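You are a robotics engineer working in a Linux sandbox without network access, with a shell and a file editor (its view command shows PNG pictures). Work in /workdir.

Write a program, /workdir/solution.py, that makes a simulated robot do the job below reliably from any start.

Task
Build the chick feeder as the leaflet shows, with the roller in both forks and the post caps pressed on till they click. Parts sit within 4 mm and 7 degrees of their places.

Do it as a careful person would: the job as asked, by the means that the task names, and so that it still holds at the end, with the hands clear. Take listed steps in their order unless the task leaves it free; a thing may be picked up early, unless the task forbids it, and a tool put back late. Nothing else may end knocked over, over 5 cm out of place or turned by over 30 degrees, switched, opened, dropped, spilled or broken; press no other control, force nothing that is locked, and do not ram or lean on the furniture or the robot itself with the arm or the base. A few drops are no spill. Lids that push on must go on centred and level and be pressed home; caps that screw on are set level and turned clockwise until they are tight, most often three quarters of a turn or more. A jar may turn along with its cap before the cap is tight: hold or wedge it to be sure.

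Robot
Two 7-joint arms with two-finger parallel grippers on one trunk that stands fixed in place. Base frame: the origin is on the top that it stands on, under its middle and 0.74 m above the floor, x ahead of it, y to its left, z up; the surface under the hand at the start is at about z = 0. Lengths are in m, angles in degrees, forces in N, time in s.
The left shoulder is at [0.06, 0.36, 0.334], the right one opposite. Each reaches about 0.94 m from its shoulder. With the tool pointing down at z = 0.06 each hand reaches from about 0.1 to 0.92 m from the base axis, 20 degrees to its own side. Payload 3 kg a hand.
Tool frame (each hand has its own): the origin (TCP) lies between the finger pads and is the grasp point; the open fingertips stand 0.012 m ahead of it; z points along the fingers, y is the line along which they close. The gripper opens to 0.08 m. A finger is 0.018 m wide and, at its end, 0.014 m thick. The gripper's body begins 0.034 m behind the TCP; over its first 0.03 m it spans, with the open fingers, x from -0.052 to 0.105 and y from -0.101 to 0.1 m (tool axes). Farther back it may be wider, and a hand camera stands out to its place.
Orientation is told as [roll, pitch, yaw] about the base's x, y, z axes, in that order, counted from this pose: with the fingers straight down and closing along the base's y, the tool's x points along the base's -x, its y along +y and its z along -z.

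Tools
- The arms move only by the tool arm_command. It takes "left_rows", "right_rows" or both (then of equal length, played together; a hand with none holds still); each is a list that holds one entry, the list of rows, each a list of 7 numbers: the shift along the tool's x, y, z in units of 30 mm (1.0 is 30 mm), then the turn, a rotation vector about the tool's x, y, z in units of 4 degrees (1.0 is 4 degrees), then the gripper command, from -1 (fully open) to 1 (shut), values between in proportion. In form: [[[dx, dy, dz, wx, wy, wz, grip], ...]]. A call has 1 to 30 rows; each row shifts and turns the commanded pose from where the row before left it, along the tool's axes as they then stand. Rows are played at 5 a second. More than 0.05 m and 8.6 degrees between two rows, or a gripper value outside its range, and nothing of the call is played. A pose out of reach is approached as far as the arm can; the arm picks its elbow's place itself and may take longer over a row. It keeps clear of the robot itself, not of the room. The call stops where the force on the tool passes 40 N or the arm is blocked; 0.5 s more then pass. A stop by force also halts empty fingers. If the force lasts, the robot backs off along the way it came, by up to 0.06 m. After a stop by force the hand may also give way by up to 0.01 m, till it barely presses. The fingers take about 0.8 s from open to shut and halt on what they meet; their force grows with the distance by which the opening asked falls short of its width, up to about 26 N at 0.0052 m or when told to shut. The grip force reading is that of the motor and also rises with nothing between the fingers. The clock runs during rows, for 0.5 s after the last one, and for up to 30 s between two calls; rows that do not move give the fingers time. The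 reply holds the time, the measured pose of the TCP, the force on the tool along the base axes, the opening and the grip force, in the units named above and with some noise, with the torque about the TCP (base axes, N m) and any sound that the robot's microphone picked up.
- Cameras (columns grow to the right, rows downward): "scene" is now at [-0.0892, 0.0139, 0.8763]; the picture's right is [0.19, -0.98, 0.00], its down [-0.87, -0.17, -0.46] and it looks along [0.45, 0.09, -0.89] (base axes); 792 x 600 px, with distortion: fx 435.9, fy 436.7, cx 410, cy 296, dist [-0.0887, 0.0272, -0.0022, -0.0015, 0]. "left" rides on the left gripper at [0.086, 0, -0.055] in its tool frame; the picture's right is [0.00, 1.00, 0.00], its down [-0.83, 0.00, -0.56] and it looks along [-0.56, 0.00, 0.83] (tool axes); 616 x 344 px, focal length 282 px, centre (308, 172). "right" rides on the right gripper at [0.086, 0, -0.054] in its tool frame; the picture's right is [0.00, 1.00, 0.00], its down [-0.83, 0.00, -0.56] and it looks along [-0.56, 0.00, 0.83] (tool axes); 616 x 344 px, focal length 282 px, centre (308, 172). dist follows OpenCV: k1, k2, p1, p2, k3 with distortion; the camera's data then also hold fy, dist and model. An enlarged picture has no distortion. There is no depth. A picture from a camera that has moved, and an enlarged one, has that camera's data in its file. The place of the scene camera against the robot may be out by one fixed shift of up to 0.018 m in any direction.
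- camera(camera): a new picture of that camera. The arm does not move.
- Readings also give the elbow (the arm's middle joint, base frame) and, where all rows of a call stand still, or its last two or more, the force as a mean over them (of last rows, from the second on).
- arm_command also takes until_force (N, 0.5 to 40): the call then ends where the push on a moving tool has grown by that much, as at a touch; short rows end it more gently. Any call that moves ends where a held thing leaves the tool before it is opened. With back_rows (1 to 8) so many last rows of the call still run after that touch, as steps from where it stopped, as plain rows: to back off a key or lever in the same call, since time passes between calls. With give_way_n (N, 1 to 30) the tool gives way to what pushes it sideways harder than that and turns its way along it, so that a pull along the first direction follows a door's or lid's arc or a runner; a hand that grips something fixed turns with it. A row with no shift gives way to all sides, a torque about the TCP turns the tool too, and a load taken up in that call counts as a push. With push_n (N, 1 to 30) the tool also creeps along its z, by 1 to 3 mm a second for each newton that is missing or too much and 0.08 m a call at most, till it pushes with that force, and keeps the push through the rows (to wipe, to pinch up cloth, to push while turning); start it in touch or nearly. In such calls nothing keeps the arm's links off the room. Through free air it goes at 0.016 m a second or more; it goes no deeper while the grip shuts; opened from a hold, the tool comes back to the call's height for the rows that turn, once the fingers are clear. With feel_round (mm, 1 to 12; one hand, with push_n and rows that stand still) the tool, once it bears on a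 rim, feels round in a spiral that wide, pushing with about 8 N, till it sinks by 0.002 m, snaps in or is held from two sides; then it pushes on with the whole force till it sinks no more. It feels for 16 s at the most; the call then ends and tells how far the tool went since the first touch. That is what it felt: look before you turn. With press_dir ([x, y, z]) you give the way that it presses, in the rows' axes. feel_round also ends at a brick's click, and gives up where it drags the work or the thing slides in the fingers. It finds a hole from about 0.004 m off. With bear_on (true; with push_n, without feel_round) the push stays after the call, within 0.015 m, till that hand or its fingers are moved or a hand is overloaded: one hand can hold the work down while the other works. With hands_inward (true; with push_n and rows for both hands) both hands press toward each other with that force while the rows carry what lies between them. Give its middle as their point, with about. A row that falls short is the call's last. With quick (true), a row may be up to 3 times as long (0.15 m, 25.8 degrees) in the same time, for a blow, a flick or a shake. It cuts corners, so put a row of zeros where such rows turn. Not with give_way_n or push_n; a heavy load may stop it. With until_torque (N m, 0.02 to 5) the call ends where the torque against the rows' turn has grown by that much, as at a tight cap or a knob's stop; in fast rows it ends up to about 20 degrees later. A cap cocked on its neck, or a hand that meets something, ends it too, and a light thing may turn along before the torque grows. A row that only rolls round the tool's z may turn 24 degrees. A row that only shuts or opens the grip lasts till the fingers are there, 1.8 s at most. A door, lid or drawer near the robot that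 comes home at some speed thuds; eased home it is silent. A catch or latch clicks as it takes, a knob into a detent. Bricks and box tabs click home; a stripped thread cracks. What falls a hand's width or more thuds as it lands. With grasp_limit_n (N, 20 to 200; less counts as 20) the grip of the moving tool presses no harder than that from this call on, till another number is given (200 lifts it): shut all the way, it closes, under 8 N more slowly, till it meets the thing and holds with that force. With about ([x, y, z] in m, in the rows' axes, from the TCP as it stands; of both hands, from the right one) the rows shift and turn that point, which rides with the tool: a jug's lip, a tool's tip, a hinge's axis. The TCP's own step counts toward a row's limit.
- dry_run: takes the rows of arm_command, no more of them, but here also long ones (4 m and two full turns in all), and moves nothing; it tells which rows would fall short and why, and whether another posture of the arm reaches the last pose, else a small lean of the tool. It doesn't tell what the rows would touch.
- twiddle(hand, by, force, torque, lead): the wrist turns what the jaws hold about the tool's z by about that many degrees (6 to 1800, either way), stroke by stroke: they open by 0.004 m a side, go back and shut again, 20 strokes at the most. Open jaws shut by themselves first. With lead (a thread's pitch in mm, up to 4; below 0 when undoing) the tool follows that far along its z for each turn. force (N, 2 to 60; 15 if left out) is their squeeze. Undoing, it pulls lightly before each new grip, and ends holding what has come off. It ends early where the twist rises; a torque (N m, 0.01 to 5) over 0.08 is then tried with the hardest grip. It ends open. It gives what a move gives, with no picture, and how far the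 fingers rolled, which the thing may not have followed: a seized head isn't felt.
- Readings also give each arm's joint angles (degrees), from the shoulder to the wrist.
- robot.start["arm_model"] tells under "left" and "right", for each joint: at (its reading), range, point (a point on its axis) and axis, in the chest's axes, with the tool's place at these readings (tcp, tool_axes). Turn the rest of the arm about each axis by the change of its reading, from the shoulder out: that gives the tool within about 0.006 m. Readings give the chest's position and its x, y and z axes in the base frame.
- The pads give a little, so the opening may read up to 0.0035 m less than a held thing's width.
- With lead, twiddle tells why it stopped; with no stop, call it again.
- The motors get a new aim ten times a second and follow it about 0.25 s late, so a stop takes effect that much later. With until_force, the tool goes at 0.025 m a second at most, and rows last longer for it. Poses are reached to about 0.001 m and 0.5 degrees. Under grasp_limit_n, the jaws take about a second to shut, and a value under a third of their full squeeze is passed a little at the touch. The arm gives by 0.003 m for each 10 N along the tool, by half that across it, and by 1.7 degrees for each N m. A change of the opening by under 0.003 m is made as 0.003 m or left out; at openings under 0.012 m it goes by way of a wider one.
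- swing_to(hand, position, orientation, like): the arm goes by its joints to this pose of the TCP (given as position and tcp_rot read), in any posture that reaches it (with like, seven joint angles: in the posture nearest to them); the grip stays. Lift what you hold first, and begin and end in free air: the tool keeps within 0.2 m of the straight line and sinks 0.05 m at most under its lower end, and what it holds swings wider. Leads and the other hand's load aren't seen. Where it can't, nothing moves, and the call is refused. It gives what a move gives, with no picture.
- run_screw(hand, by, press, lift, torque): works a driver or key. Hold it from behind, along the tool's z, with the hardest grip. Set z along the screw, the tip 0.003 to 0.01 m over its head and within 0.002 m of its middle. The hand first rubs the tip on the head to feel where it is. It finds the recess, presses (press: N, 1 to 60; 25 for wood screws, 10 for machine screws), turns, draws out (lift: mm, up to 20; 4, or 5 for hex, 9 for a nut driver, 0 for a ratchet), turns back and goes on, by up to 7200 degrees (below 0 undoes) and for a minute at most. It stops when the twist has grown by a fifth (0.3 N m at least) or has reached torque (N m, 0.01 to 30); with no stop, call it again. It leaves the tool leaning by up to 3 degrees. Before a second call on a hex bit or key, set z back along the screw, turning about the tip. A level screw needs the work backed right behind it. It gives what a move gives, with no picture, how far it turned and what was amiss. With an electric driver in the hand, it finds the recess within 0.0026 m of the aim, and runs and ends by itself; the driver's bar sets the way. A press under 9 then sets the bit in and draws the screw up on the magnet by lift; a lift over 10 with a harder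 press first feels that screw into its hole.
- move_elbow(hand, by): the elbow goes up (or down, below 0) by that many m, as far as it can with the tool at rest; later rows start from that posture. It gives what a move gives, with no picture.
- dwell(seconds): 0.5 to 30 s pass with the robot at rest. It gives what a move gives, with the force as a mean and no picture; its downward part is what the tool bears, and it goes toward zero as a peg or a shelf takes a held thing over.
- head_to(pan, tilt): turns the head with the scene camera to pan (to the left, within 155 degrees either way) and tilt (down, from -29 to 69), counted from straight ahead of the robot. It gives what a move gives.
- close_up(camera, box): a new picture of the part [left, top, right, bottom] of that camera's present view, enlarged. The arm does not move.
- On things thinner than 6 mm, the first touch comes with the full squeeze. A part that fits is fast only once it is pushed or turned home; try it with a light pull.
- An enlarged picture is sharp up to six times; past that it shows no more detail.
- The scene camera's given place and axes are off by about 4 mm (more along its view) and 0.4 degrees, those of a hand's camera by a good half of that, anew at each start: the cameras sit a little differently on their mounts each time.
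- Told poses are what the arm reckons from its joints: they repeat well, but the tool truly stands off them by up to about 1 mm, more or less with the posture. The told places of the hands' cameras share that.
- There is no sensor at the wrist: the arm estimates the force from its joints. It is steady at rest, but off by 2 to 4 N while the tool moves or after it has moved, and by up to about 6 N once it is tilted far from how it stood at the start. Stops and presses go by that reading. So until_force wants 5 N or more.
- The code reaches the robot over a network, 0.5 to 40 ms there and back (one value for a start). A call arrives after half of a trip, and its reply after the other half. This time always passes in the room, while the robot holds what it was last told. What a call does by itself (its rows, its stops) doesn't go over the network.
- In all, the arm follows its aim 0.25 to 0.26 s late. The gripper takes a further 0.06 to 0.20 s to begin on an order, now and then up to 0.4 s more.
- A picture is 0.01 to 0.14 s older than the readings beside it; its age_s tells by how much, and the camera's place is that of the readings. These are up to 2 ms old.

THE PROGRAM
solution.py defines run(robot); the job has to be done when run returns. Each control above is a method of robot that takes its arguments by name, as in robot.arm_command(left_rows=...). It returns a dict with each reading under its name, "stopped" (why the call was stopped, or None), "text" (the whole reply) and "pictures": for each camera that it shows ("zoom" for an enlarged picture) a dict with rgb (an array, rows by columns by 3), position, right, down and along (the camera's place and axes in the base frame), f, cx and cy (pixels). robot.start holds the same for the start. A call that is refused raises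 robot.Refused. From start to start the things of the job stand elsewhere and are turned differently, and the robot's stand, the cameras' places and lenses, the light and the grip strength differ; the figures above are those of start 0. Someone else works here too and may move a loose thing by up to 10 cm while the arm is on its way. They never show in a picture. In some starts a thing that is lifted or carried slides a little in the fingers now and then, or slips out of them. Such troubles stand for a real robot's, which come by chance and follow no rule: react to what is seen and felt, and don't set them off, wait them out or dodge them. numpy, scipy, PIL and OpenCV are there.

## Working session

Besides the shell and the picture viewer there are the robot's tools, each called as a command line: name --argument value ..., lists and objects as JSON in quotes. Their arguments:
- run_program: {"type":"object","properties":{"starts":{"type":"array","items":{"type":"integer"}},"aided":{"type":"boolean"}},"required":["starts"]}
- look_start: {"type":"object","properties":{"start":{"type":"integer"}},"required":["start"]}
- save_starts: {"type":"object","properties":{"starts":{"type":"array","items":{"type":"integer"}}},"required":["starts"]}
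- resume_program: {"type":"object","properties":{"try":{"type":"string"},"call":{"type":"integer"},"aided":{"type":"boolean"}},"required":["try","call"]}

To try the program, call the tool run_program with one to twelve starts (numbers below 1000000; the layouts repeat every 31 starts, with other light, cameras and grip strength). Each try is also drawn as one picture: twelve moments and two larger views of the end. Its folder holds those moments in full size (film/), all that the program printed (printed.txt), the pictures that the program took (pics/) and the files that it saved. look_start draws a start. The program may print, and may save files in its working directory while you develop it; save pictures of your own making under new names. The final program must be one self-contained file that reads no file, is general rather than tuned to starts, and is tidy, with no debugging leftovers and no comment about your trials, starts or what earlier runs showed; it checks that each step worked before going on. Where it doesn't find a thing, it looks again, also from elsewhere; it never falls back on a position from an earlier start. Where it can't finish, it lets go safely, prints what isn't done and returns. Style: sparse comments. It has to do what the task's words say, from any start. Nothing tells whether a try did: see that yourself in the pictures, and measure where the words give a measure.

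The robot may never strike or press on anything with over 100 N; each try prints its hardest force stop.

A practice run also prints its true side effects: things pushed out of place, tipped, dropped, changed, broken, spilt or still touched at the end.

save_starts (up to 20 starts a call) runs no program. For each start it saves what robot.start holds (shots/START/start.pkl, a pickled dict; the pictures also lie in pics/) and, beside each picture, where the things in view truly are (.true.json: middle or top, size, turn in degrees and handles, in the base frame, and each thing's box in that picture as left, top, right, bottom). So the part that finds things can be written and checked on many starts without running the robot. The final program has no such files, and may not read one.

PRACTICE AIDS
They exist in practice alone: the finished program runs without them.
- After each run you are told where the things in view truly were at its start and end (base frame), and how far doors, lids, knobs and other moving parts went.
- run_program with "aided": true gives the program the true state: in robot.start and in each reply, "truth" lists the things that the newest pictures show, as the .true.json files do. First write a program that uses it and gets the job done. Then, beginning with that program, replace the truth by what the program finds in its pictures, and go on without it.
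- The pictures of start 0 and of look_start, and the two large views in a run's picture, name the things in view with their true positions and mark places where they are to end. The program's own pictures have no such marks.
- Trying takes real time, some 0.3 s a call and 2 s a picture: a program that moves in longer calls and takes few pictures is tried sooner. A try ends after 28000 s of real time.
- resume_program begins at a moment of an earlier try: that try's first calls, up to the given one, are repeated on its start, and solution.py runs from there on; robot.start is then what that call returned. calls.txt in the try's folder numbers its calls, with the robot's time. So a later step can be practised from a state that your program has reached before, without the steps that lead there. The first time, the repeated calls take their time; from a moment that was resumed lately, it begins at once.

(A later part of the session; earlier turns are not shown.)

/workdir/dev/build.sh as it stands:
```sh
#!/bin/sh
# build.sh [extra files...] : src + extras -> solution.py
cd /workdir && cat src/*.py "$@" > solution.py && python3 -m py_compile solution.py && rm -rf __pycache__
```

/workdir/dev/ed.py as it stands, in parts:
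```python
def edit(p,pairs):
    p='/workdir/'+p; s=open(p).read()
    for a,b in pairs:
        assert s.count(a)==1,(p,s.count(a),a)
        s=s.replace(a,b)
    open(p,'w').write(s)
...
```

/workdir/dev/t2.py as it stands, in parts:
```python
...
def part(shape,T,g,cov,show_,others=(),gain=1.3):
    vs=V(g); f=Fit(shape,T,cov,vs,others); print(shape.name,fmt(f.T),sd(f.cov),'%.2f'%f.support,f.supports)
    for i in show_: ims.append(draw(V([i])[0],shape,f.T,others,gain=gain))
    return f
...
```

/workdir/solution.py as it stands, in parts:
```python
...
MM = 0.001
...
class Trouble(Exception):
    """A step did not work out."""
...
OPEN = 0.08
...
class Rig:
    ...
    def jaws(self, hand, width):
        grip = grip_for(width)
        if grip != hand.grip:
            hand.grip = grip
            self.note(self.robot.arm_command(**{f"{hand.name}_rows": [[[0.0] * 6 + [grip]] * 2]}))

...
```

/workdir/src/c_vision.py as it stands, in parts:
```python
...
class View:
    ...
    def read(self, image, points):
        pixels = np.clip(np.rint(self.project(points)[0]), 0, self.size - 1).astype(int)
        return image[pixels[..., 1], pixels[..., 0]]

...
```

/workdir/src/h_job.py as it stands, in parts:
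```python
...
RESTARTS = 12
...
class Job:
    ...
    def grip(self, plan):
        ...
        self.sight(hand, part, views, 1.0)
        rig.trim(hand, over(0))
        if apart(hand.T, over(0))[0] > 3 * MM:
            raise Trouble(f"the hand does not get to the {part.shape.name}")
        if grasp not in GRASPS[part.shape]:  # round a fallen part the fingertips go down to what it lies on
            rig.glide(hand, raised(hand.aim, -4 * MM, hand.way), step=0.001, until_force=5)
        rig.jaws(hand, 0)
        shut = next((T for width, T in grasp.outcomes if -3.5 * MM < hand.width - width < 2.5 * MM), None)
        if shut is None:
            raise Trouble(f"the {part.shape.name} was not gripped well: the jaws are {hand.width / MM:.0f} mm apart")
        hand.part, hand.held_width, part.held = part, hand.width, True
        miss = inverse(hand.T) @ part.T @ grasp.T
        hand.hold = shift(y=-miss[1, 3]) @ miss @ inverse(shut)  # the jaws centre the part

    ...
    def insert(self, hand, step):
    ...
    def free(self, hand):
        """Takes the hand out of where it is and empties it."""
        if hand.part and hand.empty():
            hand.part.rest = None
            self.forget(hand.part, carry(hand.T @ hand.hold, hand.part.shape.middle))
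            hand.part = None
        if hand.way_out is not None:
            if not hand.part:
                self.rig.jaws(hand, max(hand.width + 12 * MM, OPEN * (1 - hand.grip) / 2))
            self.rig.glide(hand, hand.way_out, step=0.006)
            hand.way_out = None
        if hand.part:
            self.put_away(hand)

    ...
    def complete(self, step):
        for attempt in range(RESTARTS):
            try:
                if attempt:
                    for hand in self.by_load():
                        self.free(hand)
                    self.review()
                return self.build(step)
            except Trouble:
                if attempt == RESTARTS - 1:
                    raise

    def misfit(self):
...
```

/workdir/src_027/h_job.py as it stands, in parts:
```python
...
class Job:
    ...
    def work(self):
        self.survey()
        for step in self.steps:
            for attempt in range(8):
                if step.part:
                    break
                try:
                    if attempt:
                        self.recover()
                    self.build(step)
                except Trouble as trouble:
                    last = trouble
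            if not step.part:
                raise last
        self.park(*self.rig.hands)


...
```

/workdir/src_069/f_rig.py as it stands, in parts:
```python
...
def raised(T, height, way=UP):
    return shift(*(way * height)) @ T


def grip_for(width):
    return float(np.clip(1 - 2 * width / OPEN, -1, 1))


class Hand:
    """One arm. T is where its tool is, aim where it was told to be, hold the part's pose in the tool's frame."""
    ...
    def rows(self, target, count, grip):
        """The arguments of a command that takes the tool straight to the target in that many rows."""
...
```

View /workdir/dev/m.png

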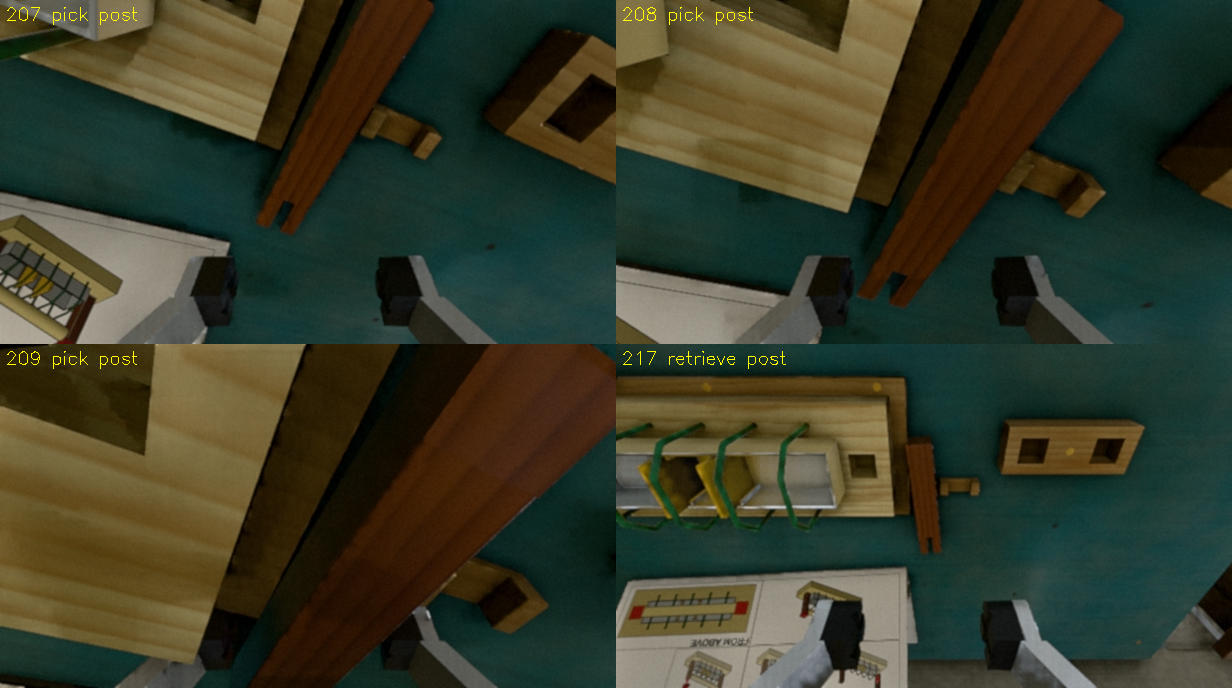

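```bash
cd /workdir && cat > dev/probe_out.py <<'P'
WIDTH=0.0526
def run(robot):
    class H: pass
    h=Hand.__new__(Hand); h.name='left'; h.read(robot.start); h.aim=h.T
    g=grip_for(WIDTH)
    r=robot.arm_command(left_rows=[[[0.0]*6+[g]]*2]); print(r['left_position'],r['left_wrist_force'],r['left_gripper_width'])
    p=robot.camera(camera='left')['pictures']['left']['rgb']; cv2.imwrite('a.png',p[...,::-1])
    h.read(r); h.aim=h.T
    r=robot.arm_command(**h.rows(raised(h.T,0.085),15,g)); print(r['left_position'],r['left_wrist_force'],r['left_gripper_width'],r['stopped'])
    p=robot.camera(camera='left')['pictures']['left']['rgb']; cv2.imwrite('b.png',p[...,::-1])
P
dev/build.sh dev/probe_out.py
```

```text
(no output)
```

resume_program --try "080_start294" --call 584

```text
start 294: the program ran to its end; ended at 852 s after 4 calls; force stops 0; side effects: none; picture: runs/081_start294/film.png
truly, at the start (base frame, m): feed trough middle [0.146, -0.172, 0.02], turned 29.0 degrees; wire hoop middle [0.415, -0.35, 0.052], turned -90.0 degrees; wire hoop middle [0.415, -0.394, 0.052], turned -90.0 degrees; wire hoop middle [0.415, -0.438, 0.052], turned -90.0 degrees; wire hoop middle [0.415, -0.482, 0.052], turned -90.0 degrees; wire hoop middle [0.415, -0.526, 0.052], turned -90.0 degrees; trough divider middle [0.28, -0.35, 0.033], turned -90.0 degrees; forked post middle [0.375, 0.28, 0.076], turned -90.0 degrees; trough divider middle [0.28, -0.4, 0.033], turned -90.0 degrees; forked post middle [0.375, 0.205, 0.076], turned -90.0 degrees; guard roller middle [0.172, 0.158, 0.013], turned -102.0 degrees; post cap middle [0.479, -0.591, 0.009], turned -51.0 degrees; post cap middle [0.604, -0.416, 0.009], turned 118.0 degrees; leaflet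 middle [0.67, -0.135, 0.133], turned -86.0 degrees; feeder base middle [0.385, -0.11, 0.019], turned -90.0 degrees
truly, at the end (base frame, m): feed trough middle [0.386, -0.11, 0.051], turned -90.0 degrees; wire hoop middle [0.386, -0.208, 0.064], turned -90.0 degrees; wire hoop middle [0.385, -0.014, 0.064], turned -90.0 degrees; wire hoop middle [0.385, -0.158, 0.064], turned -90.0 degrees; wire hoop middle [0.385, -0.11, 0.064], turned -90.0 degrees; wire hoop middle [0.385, -0.062, 0.064], turned -90.0 degrees; trough divider middle [0.386, -0.134, 0.063], turned 90.0 degrees; forked post middle [0.439, 0.097, 0.013], turned -173.0 degrees; trough divider middle [0.387, -0.086, 0.063], turned -90.0 degrees; forked post middle [0.385, -0.253, 0.087], turned -90.0 degrees; guard roller middle [0.172, 0.158, 0.013], turned -102.0 degrees; post cap middle [0.479, -0.591, 0.009], turned -51.0 degrees; post cap middle [0.604, -0.416, 0.009], turned 118.0 degrees; feeder base middle [0.385, -0.11, 0.019], turned -90.0 degrees; leaflet middle [0.67, -0.135, 0.133], turned -86.0 degrees
[0.4618, 0.0979, 0.0126] [0.0, -0.3, 1.1] 0.0529
[0.4601, 0.0923, 0.0976] [0.2, -0.1, 1.5] 0.0529 None
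```

```bash
cd /workdir && python3 - <<'P'
import sys; sys.path.insert(0,'dev')
from ed import *
edit('src/h_job.py',[
('''        if shut is None:
            raise Trouble(f"the {part.shape.name} was not gripped well: the jaws are {hand.width / MM:.0f} mm apart")
''','''        if shut is None:
            rig.jaws(hand, grasp.opening)
            raise Trouble(f"the {part.shape.name} was not gripped well")
'''),
('''            if not hand.part:
                self.rig.jaws(hand, max(hand.width + 12 * MM, OPEN * (1 - hand.grip) / 2))
''','''            if not hand.part and hand.grip == grip_for(0):
                self.rig.jaws(hand, hand.width + 12 * MM)
'''),
('''            except Trouble:
                if attempt == RESTARTS - 1:
                    raise
''','''            except Trouble as trouble:
                if attempt == RESTARTS - 1:
                    raise
                print(f"Trying again: {trouble}.")
''')])
P
dev/build.sh && cp -r src dev/src_082 && cp solution.py dev/solution_082.py && diff dev/solution_070.py solution.py; python3 -m pyflakes solution.py 2>&1 | head; grep -n -i -E "open\(|truth|pickle|debug|TODO" solution.py
```

```text
232,233c232,234
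<     rods = [(*grid(ends, 0, 0), radius * MM) for ends, radius in (((-128.5, 128.5), 13), ((-153, -128.5), 3), ((128.5, 153), 3))]
<     rims = [(a[::-1], b[::-1], rounding * MM) for x, radius, rounding in ((127.5, 11.8, 1.0), (152.5, 2.4, 0.5))
---
>     end = 127.5
>     rods = [(*grid(ends, 0, 0), radius * MM) for ends, radius in (((-end, end), 13), ((-153, -end), 3), ((end, 153), 3))]
>     rims = [(a[::-1], b[::-1], rounding * MM) for x, radius, rounding in ((end - 1, 11.8, 1.0), (152.5, 2.4, 0.5))
414c415
<         pixels, depth = view.project(points)
---
>         pixels = view.project(points)[0]
1616,1617c1617,1618
<             aim = noise.normal(grown[noise.integers(len(grown))][-1] + noise.random() * (ends[1 - turn_of % 2] - ends[turn_of % 2]) / 2,
<                                noise.uniform(4, 20) / weights ** 0.5)
---
>             tip, onward = grown[noise.integers(len(grown))][-1], ends[1 - turn_of % 2] - ends[turn_of % 2]
>             aim = noise.normal(tip + noise.random() * onward / 2, noise.uniform(4, 20) / weights ** 0.5)
1807c1808,1809
<             view = self.peek(self.rig.hands, spots[best] + grid(0, 0, (0, 10, 20)), 0.3, np.random.default_rng(best).permutation(12) * 30)
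---
>             headings = np.random.default_rng(best).permutation(12) * 30
>             view = self.peek(self.rig.hands, spots[best] + grid(0, 0, (0, 10, 20)), 0.3, headings)
1880c1882
<         if not part.held:
---
>         if not part.held and not part.built:
1930c1932,1933
<             raise Trouble(f"the {part.shape.name} was not gripped well: the jaws are {hand.width / MM:.0f} mm apart")
---
>             rig.jaws(hand, grasp.opening)
>             raise Trouble(f"the {part.shape.name} was not gripped well")
2241,2242c2244,2245
<             if not hand.part:
<                 self.rig.jaws(hand, max(hand.width + 12 * MM, OPEN * (1 - hand.grip) / 2))
---
>             if not hand.part and hand.grip == grip_for(0):
>                 self.rig.jaws(hand, hand.width + 12 * MM)
2265c2268
<             except Trouble:
---
>             except Trouble as trouble:
2267a2271,2302
>                 print(f"Trying again: {trouble}.")
> 
>     def misfit(self):
>         """How far the roller or a cap stands from its place along the axle, as the head sees them."""
>         room, steps = self.room, [step for step in self.steps if step.shape in (ROLLER, CAP)]
>         self.park(*self.rig.hands)
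>         view = self.rig.close_up(carry(room.base, grid((-170, 170), (-60, 60), (0, 135))))
>         self.anchor(view)
>         for step in steps:
>             seat = self.seat(step, step.part.T)
>             fit = Fit(step.shape, seat, spread((2.5, 1, 0.3), 0.4, room.base), [view], room.things(step.part))
>             if fit.support > 0.4:
>                 step.part.T = fit.T
>         return max(abs((inverse(room.base @ step.place) @ step.part.T)[0, 3]) for step in steps)
> 
>     def true_up(self):
>         """Eases the roller off the forks and centres it if need be. Freed of it, a leaning post rights itself."""
>         step = next(step for step in self.steps if step.shape is ROLLER)
>         for tries_left in (3, 2, 1, 0):
>             misfit, step.part.failed = self.misfit(), []
>             plan = misfit > 2.5 * MM and tries_left and self.planner.plan(step.part, self.seats(step), HOVER)
>             if not plan:
>                 break
>             self.grip(plan)
>             try:
>                 self.measure(plan.hand, step)
>                 self.bring(plan.hand, raised(self.seat(step, step.part.T), 1.7 * MM))
>                 self.lower(plan.hand, step, -MM)
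>             finally:
>                 self.let_go(plan.hand)
>         if misfit > 4 * MM:
>             raise Trouble(f"the roller or a cap stands {misfit / MM:.0f} mm from its place")
2272a2308
>         self.true_up()
python3.13: No module named pyflakes
```

run_program --starts '[301,302,303,304,305,306,307,308,309,310,311,312]' --aided false

```text
start 301: the program ran to its end; ended at 671 s after 628 calls; force stops 0; side effects: none; picture: runs/082_start301/film.png
truly, at the start (base frame, m): feed trough middle [0.237, 0.162, 0.02], turned 104.0 degrees; wire hoop middle [0.415, -0.049, 0.052], turned -90.0 degrees; wire hoop middle [0.415, -0.093, 0.052], turned -90.0 degrees; wire hoop middle [0.415, -0.137, 0.052], turned -90.0 degrees; wire hoop middle [0.415, -0.181, 0.052], turned -90.0 degrees; wire hoop middle [0.415, -0.225, 0.052], turned -90.0 degrees; trough divider middle [0.28, -0.05, 0.033], turned -90.0 degrees; forked post middle [0.375, 0.58, 0.076], turned -90.0 degrees; trough divider middle [0.28, -0.1, 0.033], turned -90.0 degrees; forked post middle [0.375, 0.505, 0.076], turned -90.0 degrees; guard roller middle [0.34, 0.435, 0.017], turned 0.0 degrees; post cap middle [0.064, 0.056, 0.009], turned -2.0 degrees; post cap middle [0.181, 0.0, 0.009], turned 102.0 degrees; leaflet middle [0.665, 0.287, 0.133], turned -89.0 degrees; feeder base middle [0.385, 0.19, 0.019], turned -90.0 degrees
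truly, at the end (base frame, m): feed trough middle [0.384, 0.191, 0.051], turned 90.0 degrees; wire hoop middle [0.385, 0.094, 0.064], turned -90.0 degrees; wire hoop middle [0.385, 0.142, 0.064], turned -90.0 degrees; wire hoop middle [0.385, 0.238, 0.064], turned -90.0 degrees; wire hoop middle [0.385, 0.19, 0.064], turned -89.0 degrees; wire hoop middle [0.385, 0.288, 0.064], turned -90.0 degrees; trough divider middle [0.385, 0.167, 0.063], turned -90.0 degrees; forked post middle [0.385, 0.047, 0.087], turned -90.0 degrees; trough divider middle [0.384, 0.215, 0.063], turned -90.0 degrees; forked post middle [0.385, 0.334, 0.087], turned -90.0 degrees; guard roller middle [0.385, 0.188, 0.136], turned 90.0 degrees; post cap middle [0.385, 0.334, 0.16], turned 90.0 degrees; post cap middle [0.385, 0.047, 0.16], turned 90.0 degrees
Trying again: the roller slipped out of the fingers.
Trying again: the roller lies otherwise than it seemed.
The feeder is built.

start 302: the program ran to its end; ended at 585 s after 502 calls; force stops 0; side effects: none; picture: runs/082_start302/film.png
truly, at the start (base frame, m): feed trough middle [0.149, 0.111, 0.02], turned -11.0 degrees; wire hoop middle [0.415, -0.15, 0.052], turned -90.0 degrees; wire hoop middle [0.415, -0.194, 0.052], turned -90.0 degrees; wire hoop middle [0.415, -0.238, 0.052], turned -90.0 degrees; wire hoop middle [0.415, -0.282, 0.052], turned -90.0 degrees; wire hoop middle [0.415, -0.326, 0.052], turned -90.0 degrees; trough divider middle [0.28, -0.15, 0.033], turned -90.0 degrees; forked post middle [0.375, 0.48, 0.076], turned -90.0 degrees; trough divider middle [0.28, -0.2, 0.033], turned -90.0 degrees; forked post middle [0.375, 0.405, 0.076], turned -90.0 degrees; guard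 roller middle [0.34, 0.335, 0.017], turned 0.0 degrees; post cap middle [0.233, -0.091, 0.009], turned 102.0 degrees; post cap middle [0.195, -0.223, 0.009], turned -144.0 degrees; leaflet middle [0.601, 0.012, 0.133], turned -83.0 degrees; feeder base middle [0.385, 0.09, 0.019], turned -90.0 degrees
truly, at the end (base frame, m): feed trough middle [0.386, 0.089, 0.051], turned -90.0 degrees; wire hoop middle [0.385, 0.186, 0.064], turned -90.0 degrees; wire hoop middle [0.385, 0.138, 0.064], turned -90.0 degrees; wire hoop middle [0.385, 0.09, 0.064], turned -91.0 degrees; wire hoop middle [0.385, 0.042, 0.064], turned -90.0 degrees; wire hoop middle [0.386, -0.006, 0.064], turned -90.0 degrees; trough divider middle [0.386, 0.113, 0.063], turned -90.0 degrees; forked post middle [0.385, -0.053, 0.087], turned -91.0 degrees; trough divider middle [0.386, 0.066, 0.063], turned -90.0 degrees; forked post middle [0.385, 0.233, 0.087], turned -89.0 degrees; guard roller middle [0.385, 0.09, 0.136], turned -90.0 degrees; post cap middle [0.385, -0.053, 0.16], turned 89.0 degrees; post cap middle [0.385, 0.233, 0.16], turned -89.0 degrees
Trying again: the trough has been moved.
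The feeder is built.

start 303: the program ran to its end; ended at 621 s after 517 calls; force stops 0; side effects: none; picture: runs/082_start303/film.png
truly, at the start (base frame, m): feed trough middle [0.176, 0.132, 0.02], turned 54.0 degrees; wire hoop middle [0.415, -0.15, 0.052], turned -90.0 degrees; wire hoop middle [0.415, -0.194, 0.052], turned -90.0 degrees; wire hoop middle [0.415, -0.238, 0.052], turned -90.0 degrees; wire hoop middle [0.415, -0.282, 0.052], turned -90.0 degrees; wire hoop middle [0.415, -0.326, 0.052], turned -90.0 degrees; trough divider middle [0.28, -0.15, 0.033], turned -90.0 degrees; forked post middle [0.375, 0.48, 0.076], turned -90.0 degrees; trough divider middle [0.28, -0.2, 0.033], turned -90.0 degrees; forked post middle [0.375, 0.405, 0.076], turned -90.0 degrees; guard roller middle [0.34, 0.335, 0.017], turned 0.0 degrees; post cap middle [0.139, -0.05, 0.009], turned -106.0 degrees; post cap middle [0.306, -0.356, 0.009], turned 144.0 degrees; feeder base middle [0.385, 0.09, 0.019], turned -90.0 degrees; leaflet middle [0.67, 0.016, 0.133], turned -81.0 degrees
truly, at the end (base frame, m): feed trough middle [0.385, 0.089, 0.051], turned 90.0 degrees; wire hoop middle [0.386, -0.005, 0.064], turned -90.0 degrees; wire hoop middle [0.385, 0.042, 0.064], turned -90.0 degrees; wire hoop middle [0.386, 0.09, 0.064], turned -90.0 degrees; wire hoop middle [0.386, 0.14, 0.064], turned -90.0 degrees; wire hoop middle [0.385, 0.186, 0.064], turned -90.0 degrees; trough divider middle [0.386, 0.065, 0.063], turned -90.0 degrees; forked post middle [0.385, -0.053, 0.087], turned 90.0 degrees; trough divider middle [0.385, 0.113, 0.063], turned -90.0 degrees; forked post middle [0.385, 0.233, 0.087], turned -90.0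 degrees; guard roller middle [0.386, 0.091, 0.136], turned -90.0 degrees; post cap middle [0.385, 0.233, 0.16], turned -90.0 degrees; post cap middle [0.385, -0.053, 0.16], turned -180.0 degrees
Trying again: the post slipped out of the fingers.
The feeder is built.

start 304: the program ran to its end; ended at 569 s after 491 calls; force stops 0; side effects: none; picture: runs/082_start304/film.png
truly, at the start (base frame, m): feed trough middle [0.151, 0.118, 0.02], turned -123.0 degrees; wire hoop middle [0.415, -0.05, 0.052], turned -90.0 degrees; wire hoop middle [0.415, -0.094, 0.052], turned -90.0 degrees; wire hoop middle [0.415, -0.138, 0.052], turned -90.0 degrees; wire hoop middle [0.415, -0.182, 0.052], turned -90.0 degrees; wire hoop middle [0.415, -0.226, 0.052], turned -90.0 degrees; trough divider middle [0.28, -0.05, 0.033], turned -90.0 degrees; forked post middle [0.375, 0.58, 0.076], turned -90.0 degrees; trough divider middle [0.28, -0.1, 0.033], turned -90.0 degrees; forked post middle [0.375, 0.505, 0.076], turned -90.0 degrees; guard roller middle [0.256, 0.52, 0.013], turned 118.0 degrees; post cap middle [0.101, -0.055, 0.009], turned 52.0 degrees; post cap middle [0.101, -0.177, 0.009], turned -37.0 degrees; leaflet middle [0.626, 0.197, 0.133], turned -96.0 degrees; feeder base middle [0.385, 0.19, 0.019], turned -90.0 degrees
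truly, at the end (base frame, m): feed trough middle [0.386, 0.19, 0.051], turned 90.0 degrees; wire hoop middle [0.385, 0.096, 0.064], turned -90.0 degrees; wire hoop middle [0.386, 0.141, 0.064], turned -90.0 degrees; wire hoop middle [0.385, 0.238, 0.064], turned -90.0 degrees; wire hoop middle [0.385, 0.19, 0.064], turned -90.0 degrees; wire hoop middle [0.385, 0.286, 0.064], turned -90.0 degrees; trough divider middle [0.386, 0.166, 0.063], turned -90.0 degrees; forked post middle [0.385, 0.048, 0.087], turned 90.0 degrees; trough divider middle [0.386, 0.214, 0.063], turned -90.0 degrees; forked post middle [0.385, 0.333, 0.087], turned -90.0 degrees; guard roller middle [0.385, 0.191, 0.136], turned 90.0 degrees; post cap middle [0.385, 0.333, 0.16], turned 90.0 degrees; post cap middle [0.385, 0.048, 0.16], turned -90.0 degrees
The feeder is built.

start 305: the program ran to its end; ended at 628 s after 570 calls; force stops 0; side effects: none; picture: runs/082_start305/film.png
truly, at the start (base frame, m): feed trough middle [0.163, 0.148, 0.02], turned 143.0 degrees; wire hoop middle [0.415, -0.15, 0.052], turned -90.0 degrees; wire hoop middle [0.415, -0.194, 0.052], turned -90.0 degrees; wire hoop middle [0.415, -0.238, 0.052], turned -90.0 degrees; wire hoop middle [0.415, -0.282, 0.052], turned -90.0 degrees; wire hoop middle [0.415, -0.326, 0.052], turned -90.0 degrees; trough divider middle [0.28, -0.15, 0.033], turned -90.0 degrees; forked post middle [0.375, 0.48, 0.076], turned -90.0 degrees; trough divider middle [0.28, -0.2, 0.033], turned -90.0 degrees; forked post middle [0.375, 0.405, 0.076], turned -90.0 degrees; guard roller middle [0.227, 0.429, 0.013], turned 78.0 degrees; post cap middle [0.423, -0.406, 0.009], turned -170.0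 degrees; post cap middle [0.226, -0.058, 0.009], turned 38.0 degrees; leaflet middle [0.633, 0.09, 0.133], turned -80.0 degrees; feeder base middle [0.385, 0.09, 0.019], turned -90.0 degrees
truly, at the end (base frame, m): feed trough middle [0.386, 0.091, 0.051], turned 90.0 degrees; wire hoop middle [0.385, -0.004, 0.064], turned -90.0 degrees; wire hoop middle [0.386, 0.042, 0.064], turned -91.0 degrees; wire hoop middle [0.385, 0.09, 0.064], turned -90.0 degrees; wire hoop middle [0.386, 0.136, 0.064], turned -90.0 degrees; wire hoop middle [0.386, 0.186, 0.064], turned -89.0 degrees; trough divider middle [0.386, 0.067, 0.063], turned -90.0 degrees; forked post middle [0.385, -0.053, 0.087], turned 90.0 degrees; trough divider middle [0.386, 0.114, 0.063], turned -90.0 degrees; forked post middle [0.385, 0.233, 0.087], turned -90.0 degrees; guard roller middle [0.385, 0.089, 0.136], turned -90.0 degrees; post cap middle [0.385, 0.233, 0.16], turned -89.0 degrees; post cap middle [0.385, -0.053, 0.16], turned 90.0 degrees
The feeder is built.

start 306: the program ran to its end; ended at 554 s after 473 calls; force stops 0; side effects: none; picture: runs/082_start306/film.png
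truly, at the start (base frame, m): feed trough middle [0.186, 0.121, 0.02], turned 130.0 degrees; wire hoop middle [0.415, -0.15, 0.052], turned -90.0 degrees; wire hoop middle [0.415, -0.194, 0.052], turned -90.0 degrees; wire hoop middle [0.415, -0.238, 0.052], turned -90.0 degrees; wire hoop middle [0.415, -0.282, 0.052], turned -90.0 degrees; wire hoop middle [0.415, -0.326, 0.052], turned -90.0 degrees; trough divider middle [0.28, -0.15, 0.033], turned -90.0 degrees; forked post middle [0.375, 0.48, 0.076], turned -90.0 degrees; trough divider middle [0.28, -0.2, 0.033], turned -90.0 degrees; forked post middle [0.375, 0.405, 0.076], turned -90.0 degrees; guard roller middle [0.34, 0.335, 0.017], turned 0.0 degrees; post cap middle [0.087, -0.135, 0.009], turned -71.0 degrees; post cap middle [0.52, -0.31, 0.009], turned -42.0 degrees; leaflet middle [0.609, 0.168, 0.133], turned -90.0 degrees; feeder base middle [0.385, 0.09, 0.019], turned -90.0 degrees
truly, at the end (base frame, m): feed trough middle [0.386, 0.09, 0.051], turned 90.0 degrees; wire hoop middle [0.385, -0.006, 0.064], turned -90.0 degrees; wire hoop middle [0.385, 0.04, 0.064], turned -90.0 degrees; wire hoop middle [0.385, 0.092, 0.064], turned -90.0 degrees; wire hoop middle [0.385, 0.138, 0.064], turned -90.0 degrees; wire hoop middle [0.385, 0.188, 0.064], turned -90.0 degrees; trough divider middle [0.386, 0.066, 0.063], turned -90.0 degrees; forked post middle [0.385, -0.053, 0.087], turned 90.0 degrees; trough divider middle [0.386, 0.113, 0.063], turned -90.0 degrees; forked post middle [0.385, 0.233, 0.087], turned -90.0 degrees; guard roller middle [0.386, 0.091, 0.136], turned -90.0 degrees; post cap middle [0.385, 0.233, 0.16], turned 0.0 degrees; post cap middle [0.385, -0.053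, 0.16], turned 0.0 degrees
The feeder is built.

start 307: the program ran to its end; ended at 598 s after 714 calls; force stops 0; side effects: none; picture: runs/082_start307/film.png
truly, at the start (base frame, m): feed trough middle [0.148, 0.171, 0.02], turned -152.0 degrees; wire hoop middle [0.415, -0.15, 0.052], turned -90.0 degrees; wire hoop middle [0.415, -0.194, 0.052], turned -90.0 degrees; wire hoop middle [0.415, -0.238, 0.052], turned -90.0 degrees; wire hoop middle [0.415, -0.282, 0.052], turned -90.0 degrees; wire hoop middle [0.415, -0.326, 0.052], turned -90.0 degrees; trough divider middle [0.28, -0.15, 0.033], turned -90.0 degrees; forked post middle [0.375, 0.48, 0.076], turned -90.0 degrees; trough divider middle [0.28, -0.2, 0.033], turned -90.0 degrees; forked post middle [0.375, 0.405, 0.076], turned -90.0 degrees; guard roller middle [0.34, 0.335, 0.017], turned 0.0 degrees; post cap middle [0.275, -0.273, 0.009], turned 1.0 degrees; post cap middle [0.165, -0.258, 0.009], turned 98.0 degrees; leaflet middle [0.638, 0.005, 0.133], turned -98.0 degrees; feeder base middle [0.385, 0.09, 0.019], turned -90.0 degrees
truly, at the end (base frame, m): feed trough middle [0.385, 0.091, 0.051], turned -90.0 degrees; wire hoop middle [0.385, -0.006, 0.064], turned -90.0 degrees; wire hoop middle [0.385, 0.042, 0.064], turned -90.0 degrees; wire hoop middle [0.386, 0.09, 0.064], turned -90.0 degrees; wire hoop middle [0.385, 0.138, 0.064], turned -90.0 degrees; wire hoop middle [0.385, 0.186, 0.064], turned -90.0 degrees; trough divider middle [0.386, 0.066, 0.063], turned -90.0 degrees; forked post middle [0.385, -0.053, 0.087], turned 90.0 degrees; trough divider middle [0.385, 0.114, 0.063], turned -90.0 degrees; forked post middle [0.385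, 0.233, 0.087], turned -90.0 degrees; guard roller middle [0.385, 0.091, 0.136], turned -90.0 degrees; post cap middle [0.385, -0.053, 0.16], turned 0.0 degrees; post cap middle [0.385, 0.233, 0.16], turned 90.0 degrees
The feeder is built.

start 308: the program ran to its end; ended at 585 s after 510 calls; force stops 0; side effects: none; picture: runs/082_start308/film.png
truly, at the start (base frame, m): feed trough middle [0.17, 0.158, 0.02], turned -147.0 degrees; wire hoop middle [0.415, -0.15, 0.052], turned -90.0 degrees; wire hoop middle [0.415, -0.194, 0.052], turned -90.0 degrees; wire hoop middle [0.415, -0.238, 0.052], turned -90.0 degrees; wire hoop middle [0.415, -0.282, 0.052], turned -90.0 degrees; wire hoop middle [0.415, -0.326, 0.052], turned -90.0 degrees; trough divider middle [0.28, -0.15, 0.033], turned -90.0 degrees; forked post middle [0.375, 0.48, 0.076], turned -90.0 degrees; trough divider middle [0.28, -0.2, 0.033], turned -90.0 degrees; forked post middle [0.375, 0.405, 0.076], turned -90.0 degrees; guard roller middle [0.287, 0.465, 0.013], turned -95.0 degrees; post cap middle [0.264, -0.277, 0.009], turned -87.0 degrees; post cap middle [0.276, -0.433, 0.009], turned 47.0 degrees; leaflet middle [0.66, 0.016, 0.133], turned -87.0 degrees; feeder base middle [0.385, 0.09, 0.019], turned -90.0 degrees
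truly, at the end (base frame, m): feed trough middle [0.385, 0.091, 0.051], turned -90.0 degrees; wire hoop middle [0.385, -0.008, 0.064], turned -90.0 degrees; wire hoop middle [0.385, 0.044, 0.064], turned -90.0 degrees; wire hoop middle [0.385, 0.09, 0.064], turned -90.0 degrees; wire hoop middle [0.385, 0.136, 0.064], turned -90.0 degrees; wire hoop middle [0.385, 0.186, 0.064], turned -90.0 degrees; trough divider middle [0.386, 0.067, 0.063], turned -90.0 degrees; forked post middle [0.385, -0.053, 0.087], turned 90.0 degrees; trough divider middle [0.386, 0.115, 0.063], turned -90.0 degrees; forked post middle [0.385, 0.233, 0.087], turned -90.0 degrees; guard roller middle [0.385, 0.091, 0.136], turned 90.0 degrees; post cap middle [0.385, -0.052, 0.16], turned -90.0 degrees; post cap middle [0.385, 0.233, 0.16], turned 0.0 degrees
The feeder is built.

start 309: the program ran to its end; ended at 689 s after 696 calls; force stops 0; side effects: none; picture: runs/082_start309/film.png
truly, at the start (base frame, m): feed trough middle [0.158, -0.103, 0.02], turned 74.0 degrees; wire hoop middle [0.415, -0.349, 0.052], turned -90.0 degrees; wire hoop middle [0.415, -0.393, 0.052], turned -90.0 degrees; wire hoop middle [0.415, -0.437, 0.052], turned -90.0 degrees; wire hoop middle [0.415, -0.481, 0.052], turned -90.0 degrees; wire hoop middle [0.415, -0.525, 0.052], turned -90.0 degrees; trough divider middle [0.28, -0.35, 0.033], turned -90.0 degrees; forked post middle [0.375, 0.28, 0.076], turned -90.0 degrees; trough divider middle [0.28, -0.4, 0.033], turned -90.0 degrees; forked post middle [0.375, 0.205, 0.076], turned -90.0 degrees; guard roller middle [0.297, 0.27, 0.013], turned -94.0 degrees; post cap middle [0.229, -0.263, 0.009], turned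 12.0 degrees; leaflet middle [0.588, -0.188, 0.133], turned -90.0 degrees; feeder base middle [0.385, -0.11, 0.019], turned -90.0 degrees
truly, at the end (base frame, m): feed trough middle [0.385, -0.11, 0.051], turned 90.0 degrees; wire hoop middle [0.385, -0.206, 0.064], turned -90.0 degrees; wire hoop middle [0.384, -0.014, 0.064], turned -90.0 degrees; wire hoop middle [0.385, -0.16, 0.064], turned -90.0 degrees; wire hoop middle [0.386, -0.11, 0.064], turned -90.0 degrees; wire hoop middle [0.386, -0.062, 0.064], turned -90.0 degrees; trough divider middle [0.385, -0.134, 0.063], turned -90.0 degrees; forked post middle [0.385, 0.032, 0.087], turned -90.0 degrees; trough divider middle [0.386, -0.085, 0.063], turned -90.0 degrees; forked post middle [0.385, -0.253, 0.087], turned -90.0 degrees; guard roller middle [0.386, -0.11, 0.136], turned -90.0 degrees; post cap middle [0.385, 0.031, 0.16], turned -90.0 degrees; post cap middle [0.385, -0.253, 0.16], turned 0.0 degrees
Trying again: the post slipped out of the fingers.
The feeder is built.

start 310: the program ran to its end; ended at 787 s after 625 calls; force stops 0; side effects: none; picture: runs/082_start310/film.png
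truly, at the start (base frame, m): feed trough middle [0.217, 0.078, 0.02], turned 73.0 degrees; wire hoop middle [0.415, -0.15, 0.052], turned -90.0 degrees; wire hoop middle [0.415, -0.194, 0.052], turned -90.0 degrees; wire hoop middle [0.415, -0.238, 0.052], turned -90.0 degrees; wire hoop middle [0.415, -0.282, 0.052], turned -90.0 degrees; wire hoop middle [0.415, -0.326, 0.052], turned -90.0 degrees; trough divider middle [0.28, -0.15, 0.033], turned -90.0 degrees; forked post middle [0.375, 0.48, 0.076], turned -90.0 degrees; trough divider middle [0.28, -0.2, 0.033], turned -90.0 degrees; forked post middle [0.375, 0.405, 0.076], turned -90.0 degrees; guard roller middle [0.34, 0.335, 0.017], turned 0.0 degrees; post cap middle [0.511, -0.026, 0.009], turned -123.0 degrees; post cap middle [0.275, -0.345, 0.009], turned -86.0 degrees; leaflet middle [0.667, 0.109, 0.133], turned -85.0 degrees; feeder base middle [0.385, 0.09, 0.019], turned -90.0 degrees
truly, at the end (base frame, m): feed trough middle [0.386, 0.091, 0.051], turned -90.0 degrees; wire hoop middle [0.386, -0.006, 0.064], turned -90.0 degrees; wire hoop middle [0.385, 0.042, 0.064], turned -90.0 degrees; wire hoop middle [0.385, 0.092, 0.064], turned -90.0 degrees; wire hoop middle [0.385, 0.14, 0.064], turned -90.0 degrees; wire hoop middle [0.385, 0.186, 0.064], turned -90.0 degrees; trough divider middle [0.386, 0.066, 0.063], turned -90.0 degrees; forked post middle [0.386, -0.053, 0.087], turned -90.0 degrees; trough divider middle [0.385, 0.115, 0.063], turned -90.0 degrees; forked post middle [0.385, 0.233, 0.087], turned -90.0 degrees; guard roller middle [0.385, 0.089, 0.136], turned -90.0 degrees; post cap middle [0.385, 0.233, 0.16], turned -90.0 degrees; post cap middle [0.386,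 -0.053, 0.16], turned -90.0 degrees
Trying again: the trough slipped out of the fingers.
Trying again: the trough slipped out of the fingers.
Trying again: the post slipped out of the fingers.
The feeder is built.

start 311: the program ran to its end; ended at 594 s after 506 calls; force stops 0; side effects: none; picture: runs/082_start311/film.png
truly, at the start (base frame, m): feed trough middle [0.185, 0.154, 0.02], turned -118.0 degrees; wire hoop middle [0.415, -0.15, 0.052], turned -90.0 degrees; wire hoop middle [0.415, -0.194, 0.052], turned -90.0 degrees; wire hoop middle [0.415, -0.238, 0.052], turned -90.0 degrees; wire hoop middle [0.415, -0.282, 0.052], turned -90.0 degrees; wire hoop middle [0.415, -0.326, 0.052], turned -90.0 degrees; trough divider middle [0.28, -0.15, 0.033], turned -90.0 degrees; forked post middle [0.375, 0.48, 0.076], turned -90.0 degrees; trough divider middle [0.28, -0.2, 0.033], turned -90.0 degrees; forked post middle [0.375, 0.405, 0.076], turned -90.0 degrees; guard roller middle [0.34, 0.335, 0.017], turned 0.0 degrees; post cap middle [0.521, -0.1, 0.009], turned 137.0 degrees; post cap middle [0.182, -0.265, 0.009], turned -135.0 degrees; leaflet middle [0.671, 0.098, 0.133], turned -90.0 degrees; feeder base middle [0.385, 0.09, 0.019], turned -90.0 degrees
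truly, at the end (base frame, m): feed trough middle [0.384, 0.089, 0.051], turned -90.0 degrees; wire hoop middle [0.385, 0.041, 0.064], turned -90.0 degrees; wire hoop middle [0.385, -0.007, 0.064], turned -90.0 degrees; wire hoop middle [0.384, 0.089, 0.064], turned -90.0 degrees; wire hoop middle [0.385, 0.137, 0.064], turned -90.0 degrees; wire hoop middle [0.385, 0.185, 0.064], turned -90.0 degrees; trough divider middle [0.384, 0.065, 0.063], turned -90.0 degrees; forked post middle [0.386, -0.054, 0.087], turned 90.0 degrees; trough divider middle [0.385, 0.113, 0.063], turned -90.0 degrees; forked post middle [0.384, 0.232, 0.087], turned -90.0 degrees; guard roller middle [0.385, 0.091, 0.136], turned -90.0 degrees; post cap middle [0.386, -0.054, 0.16], turned -180.0 degrees; post cap middle [0.384, 0.232, 0.16], turned -179.0 degrees
The feeder is built.

start 312: the program ran to its end; ended at 540 s after 454 calls; force stops 0; side effects: none; picture: runs/082_start312/film.png
truly, at the start (base frame, m): feed trough middle [0.205, 0.041, 0.02], turned -70.0 degrees; wire hoop middle [0.415, -0.249, 0.052], turned -90.0 degrees; wire hoop middle [0.415, -0.293, 0.052], turned -90.0 degrees; wire hoop middle [0.415, -0.337, 0.052], turned -90.0 degrees; wire hoop middle [0.415, -0.381, 0.052], turned -90.0 degrees; wire hoop middle [0.415, -0.425, 0.052], turned -90.0 degrees; trough divider middle [0.28, -0.25, 0.033], turned -90.0 degrees; forked post middle [0.375, 0.38, 0.076], turned -90.0 degrees; trough divider middle [0.28, -0.3, 0.033], turned -90.0 degrees; forked post middle [0.375, 0.305, 0.076], turned -90.0 degrees; guard roller middle [0.285, 0.372, 0.013], turned 90.0 degrees; post cap middle [0.524, -0.202, 0.009], turned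 -119.0 degrees; post cap middle [0.224, -0.161, 0.009], turned -144.0 degrees; leaflet middle [0.639, 0.067, 0.133], turned -96.0 degrees; feeder base middle [0.385, -0.01, 0.019], turned -90.0 degrees
truly, at the end (base frame, m): feed trough middle [0.385, -0.009, 0.051], turned -90.0 degrees; wire hoop middle [0.386, -0.106, 0.064], turned -90.0 degrees; wire hoop middle [0.386, -0.057, 0.064], turned -90.0 degrees; wire hoop middle [0.385, -0.01, 0.064], turned -90.0 degrees; wire hoop middle [0.386, 0.086, 0.064], turned -90.0 degrees; wire hoop middle [0.385, 0.039, 0.064], turned -90.0 degrees; trough divider middle [0.385, -0.033, 0.063], turned -90.0 degrees; forked post middle [0.385, 0.133, 0.087], turned -90.0 degrees; trough divider middle [0.386, 0.016, 0.063], turned -90.0 degrees; forked post middle [0.385, -0.153, 0.087], turned -90.0 degrees; guard roller middle [0.385, -0.01, 0.136], turned 90.0 degrees; post cap middle [0.385, 0.133, 0.16], turned -90.0 degrees; post cap middle [0.385, -0.152, 0.16], turned -90.0 degrees
The feeder is built.
```

View /workdir/runs/082_start310/film.png

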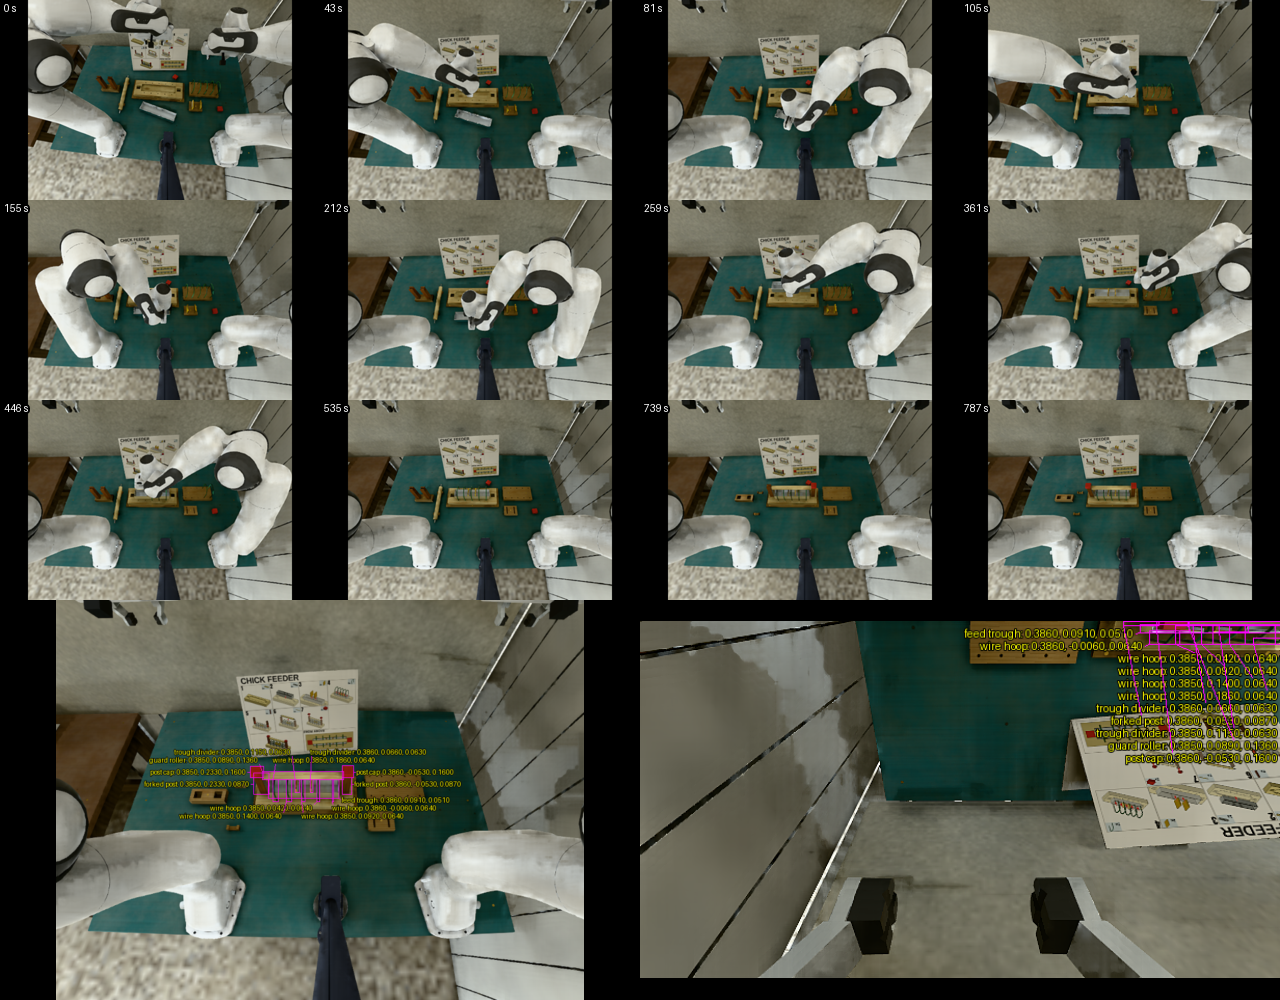

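```bash
cd /workdir && cmp solution.py dev/solution_082.py && echo same
```

```text
same
```

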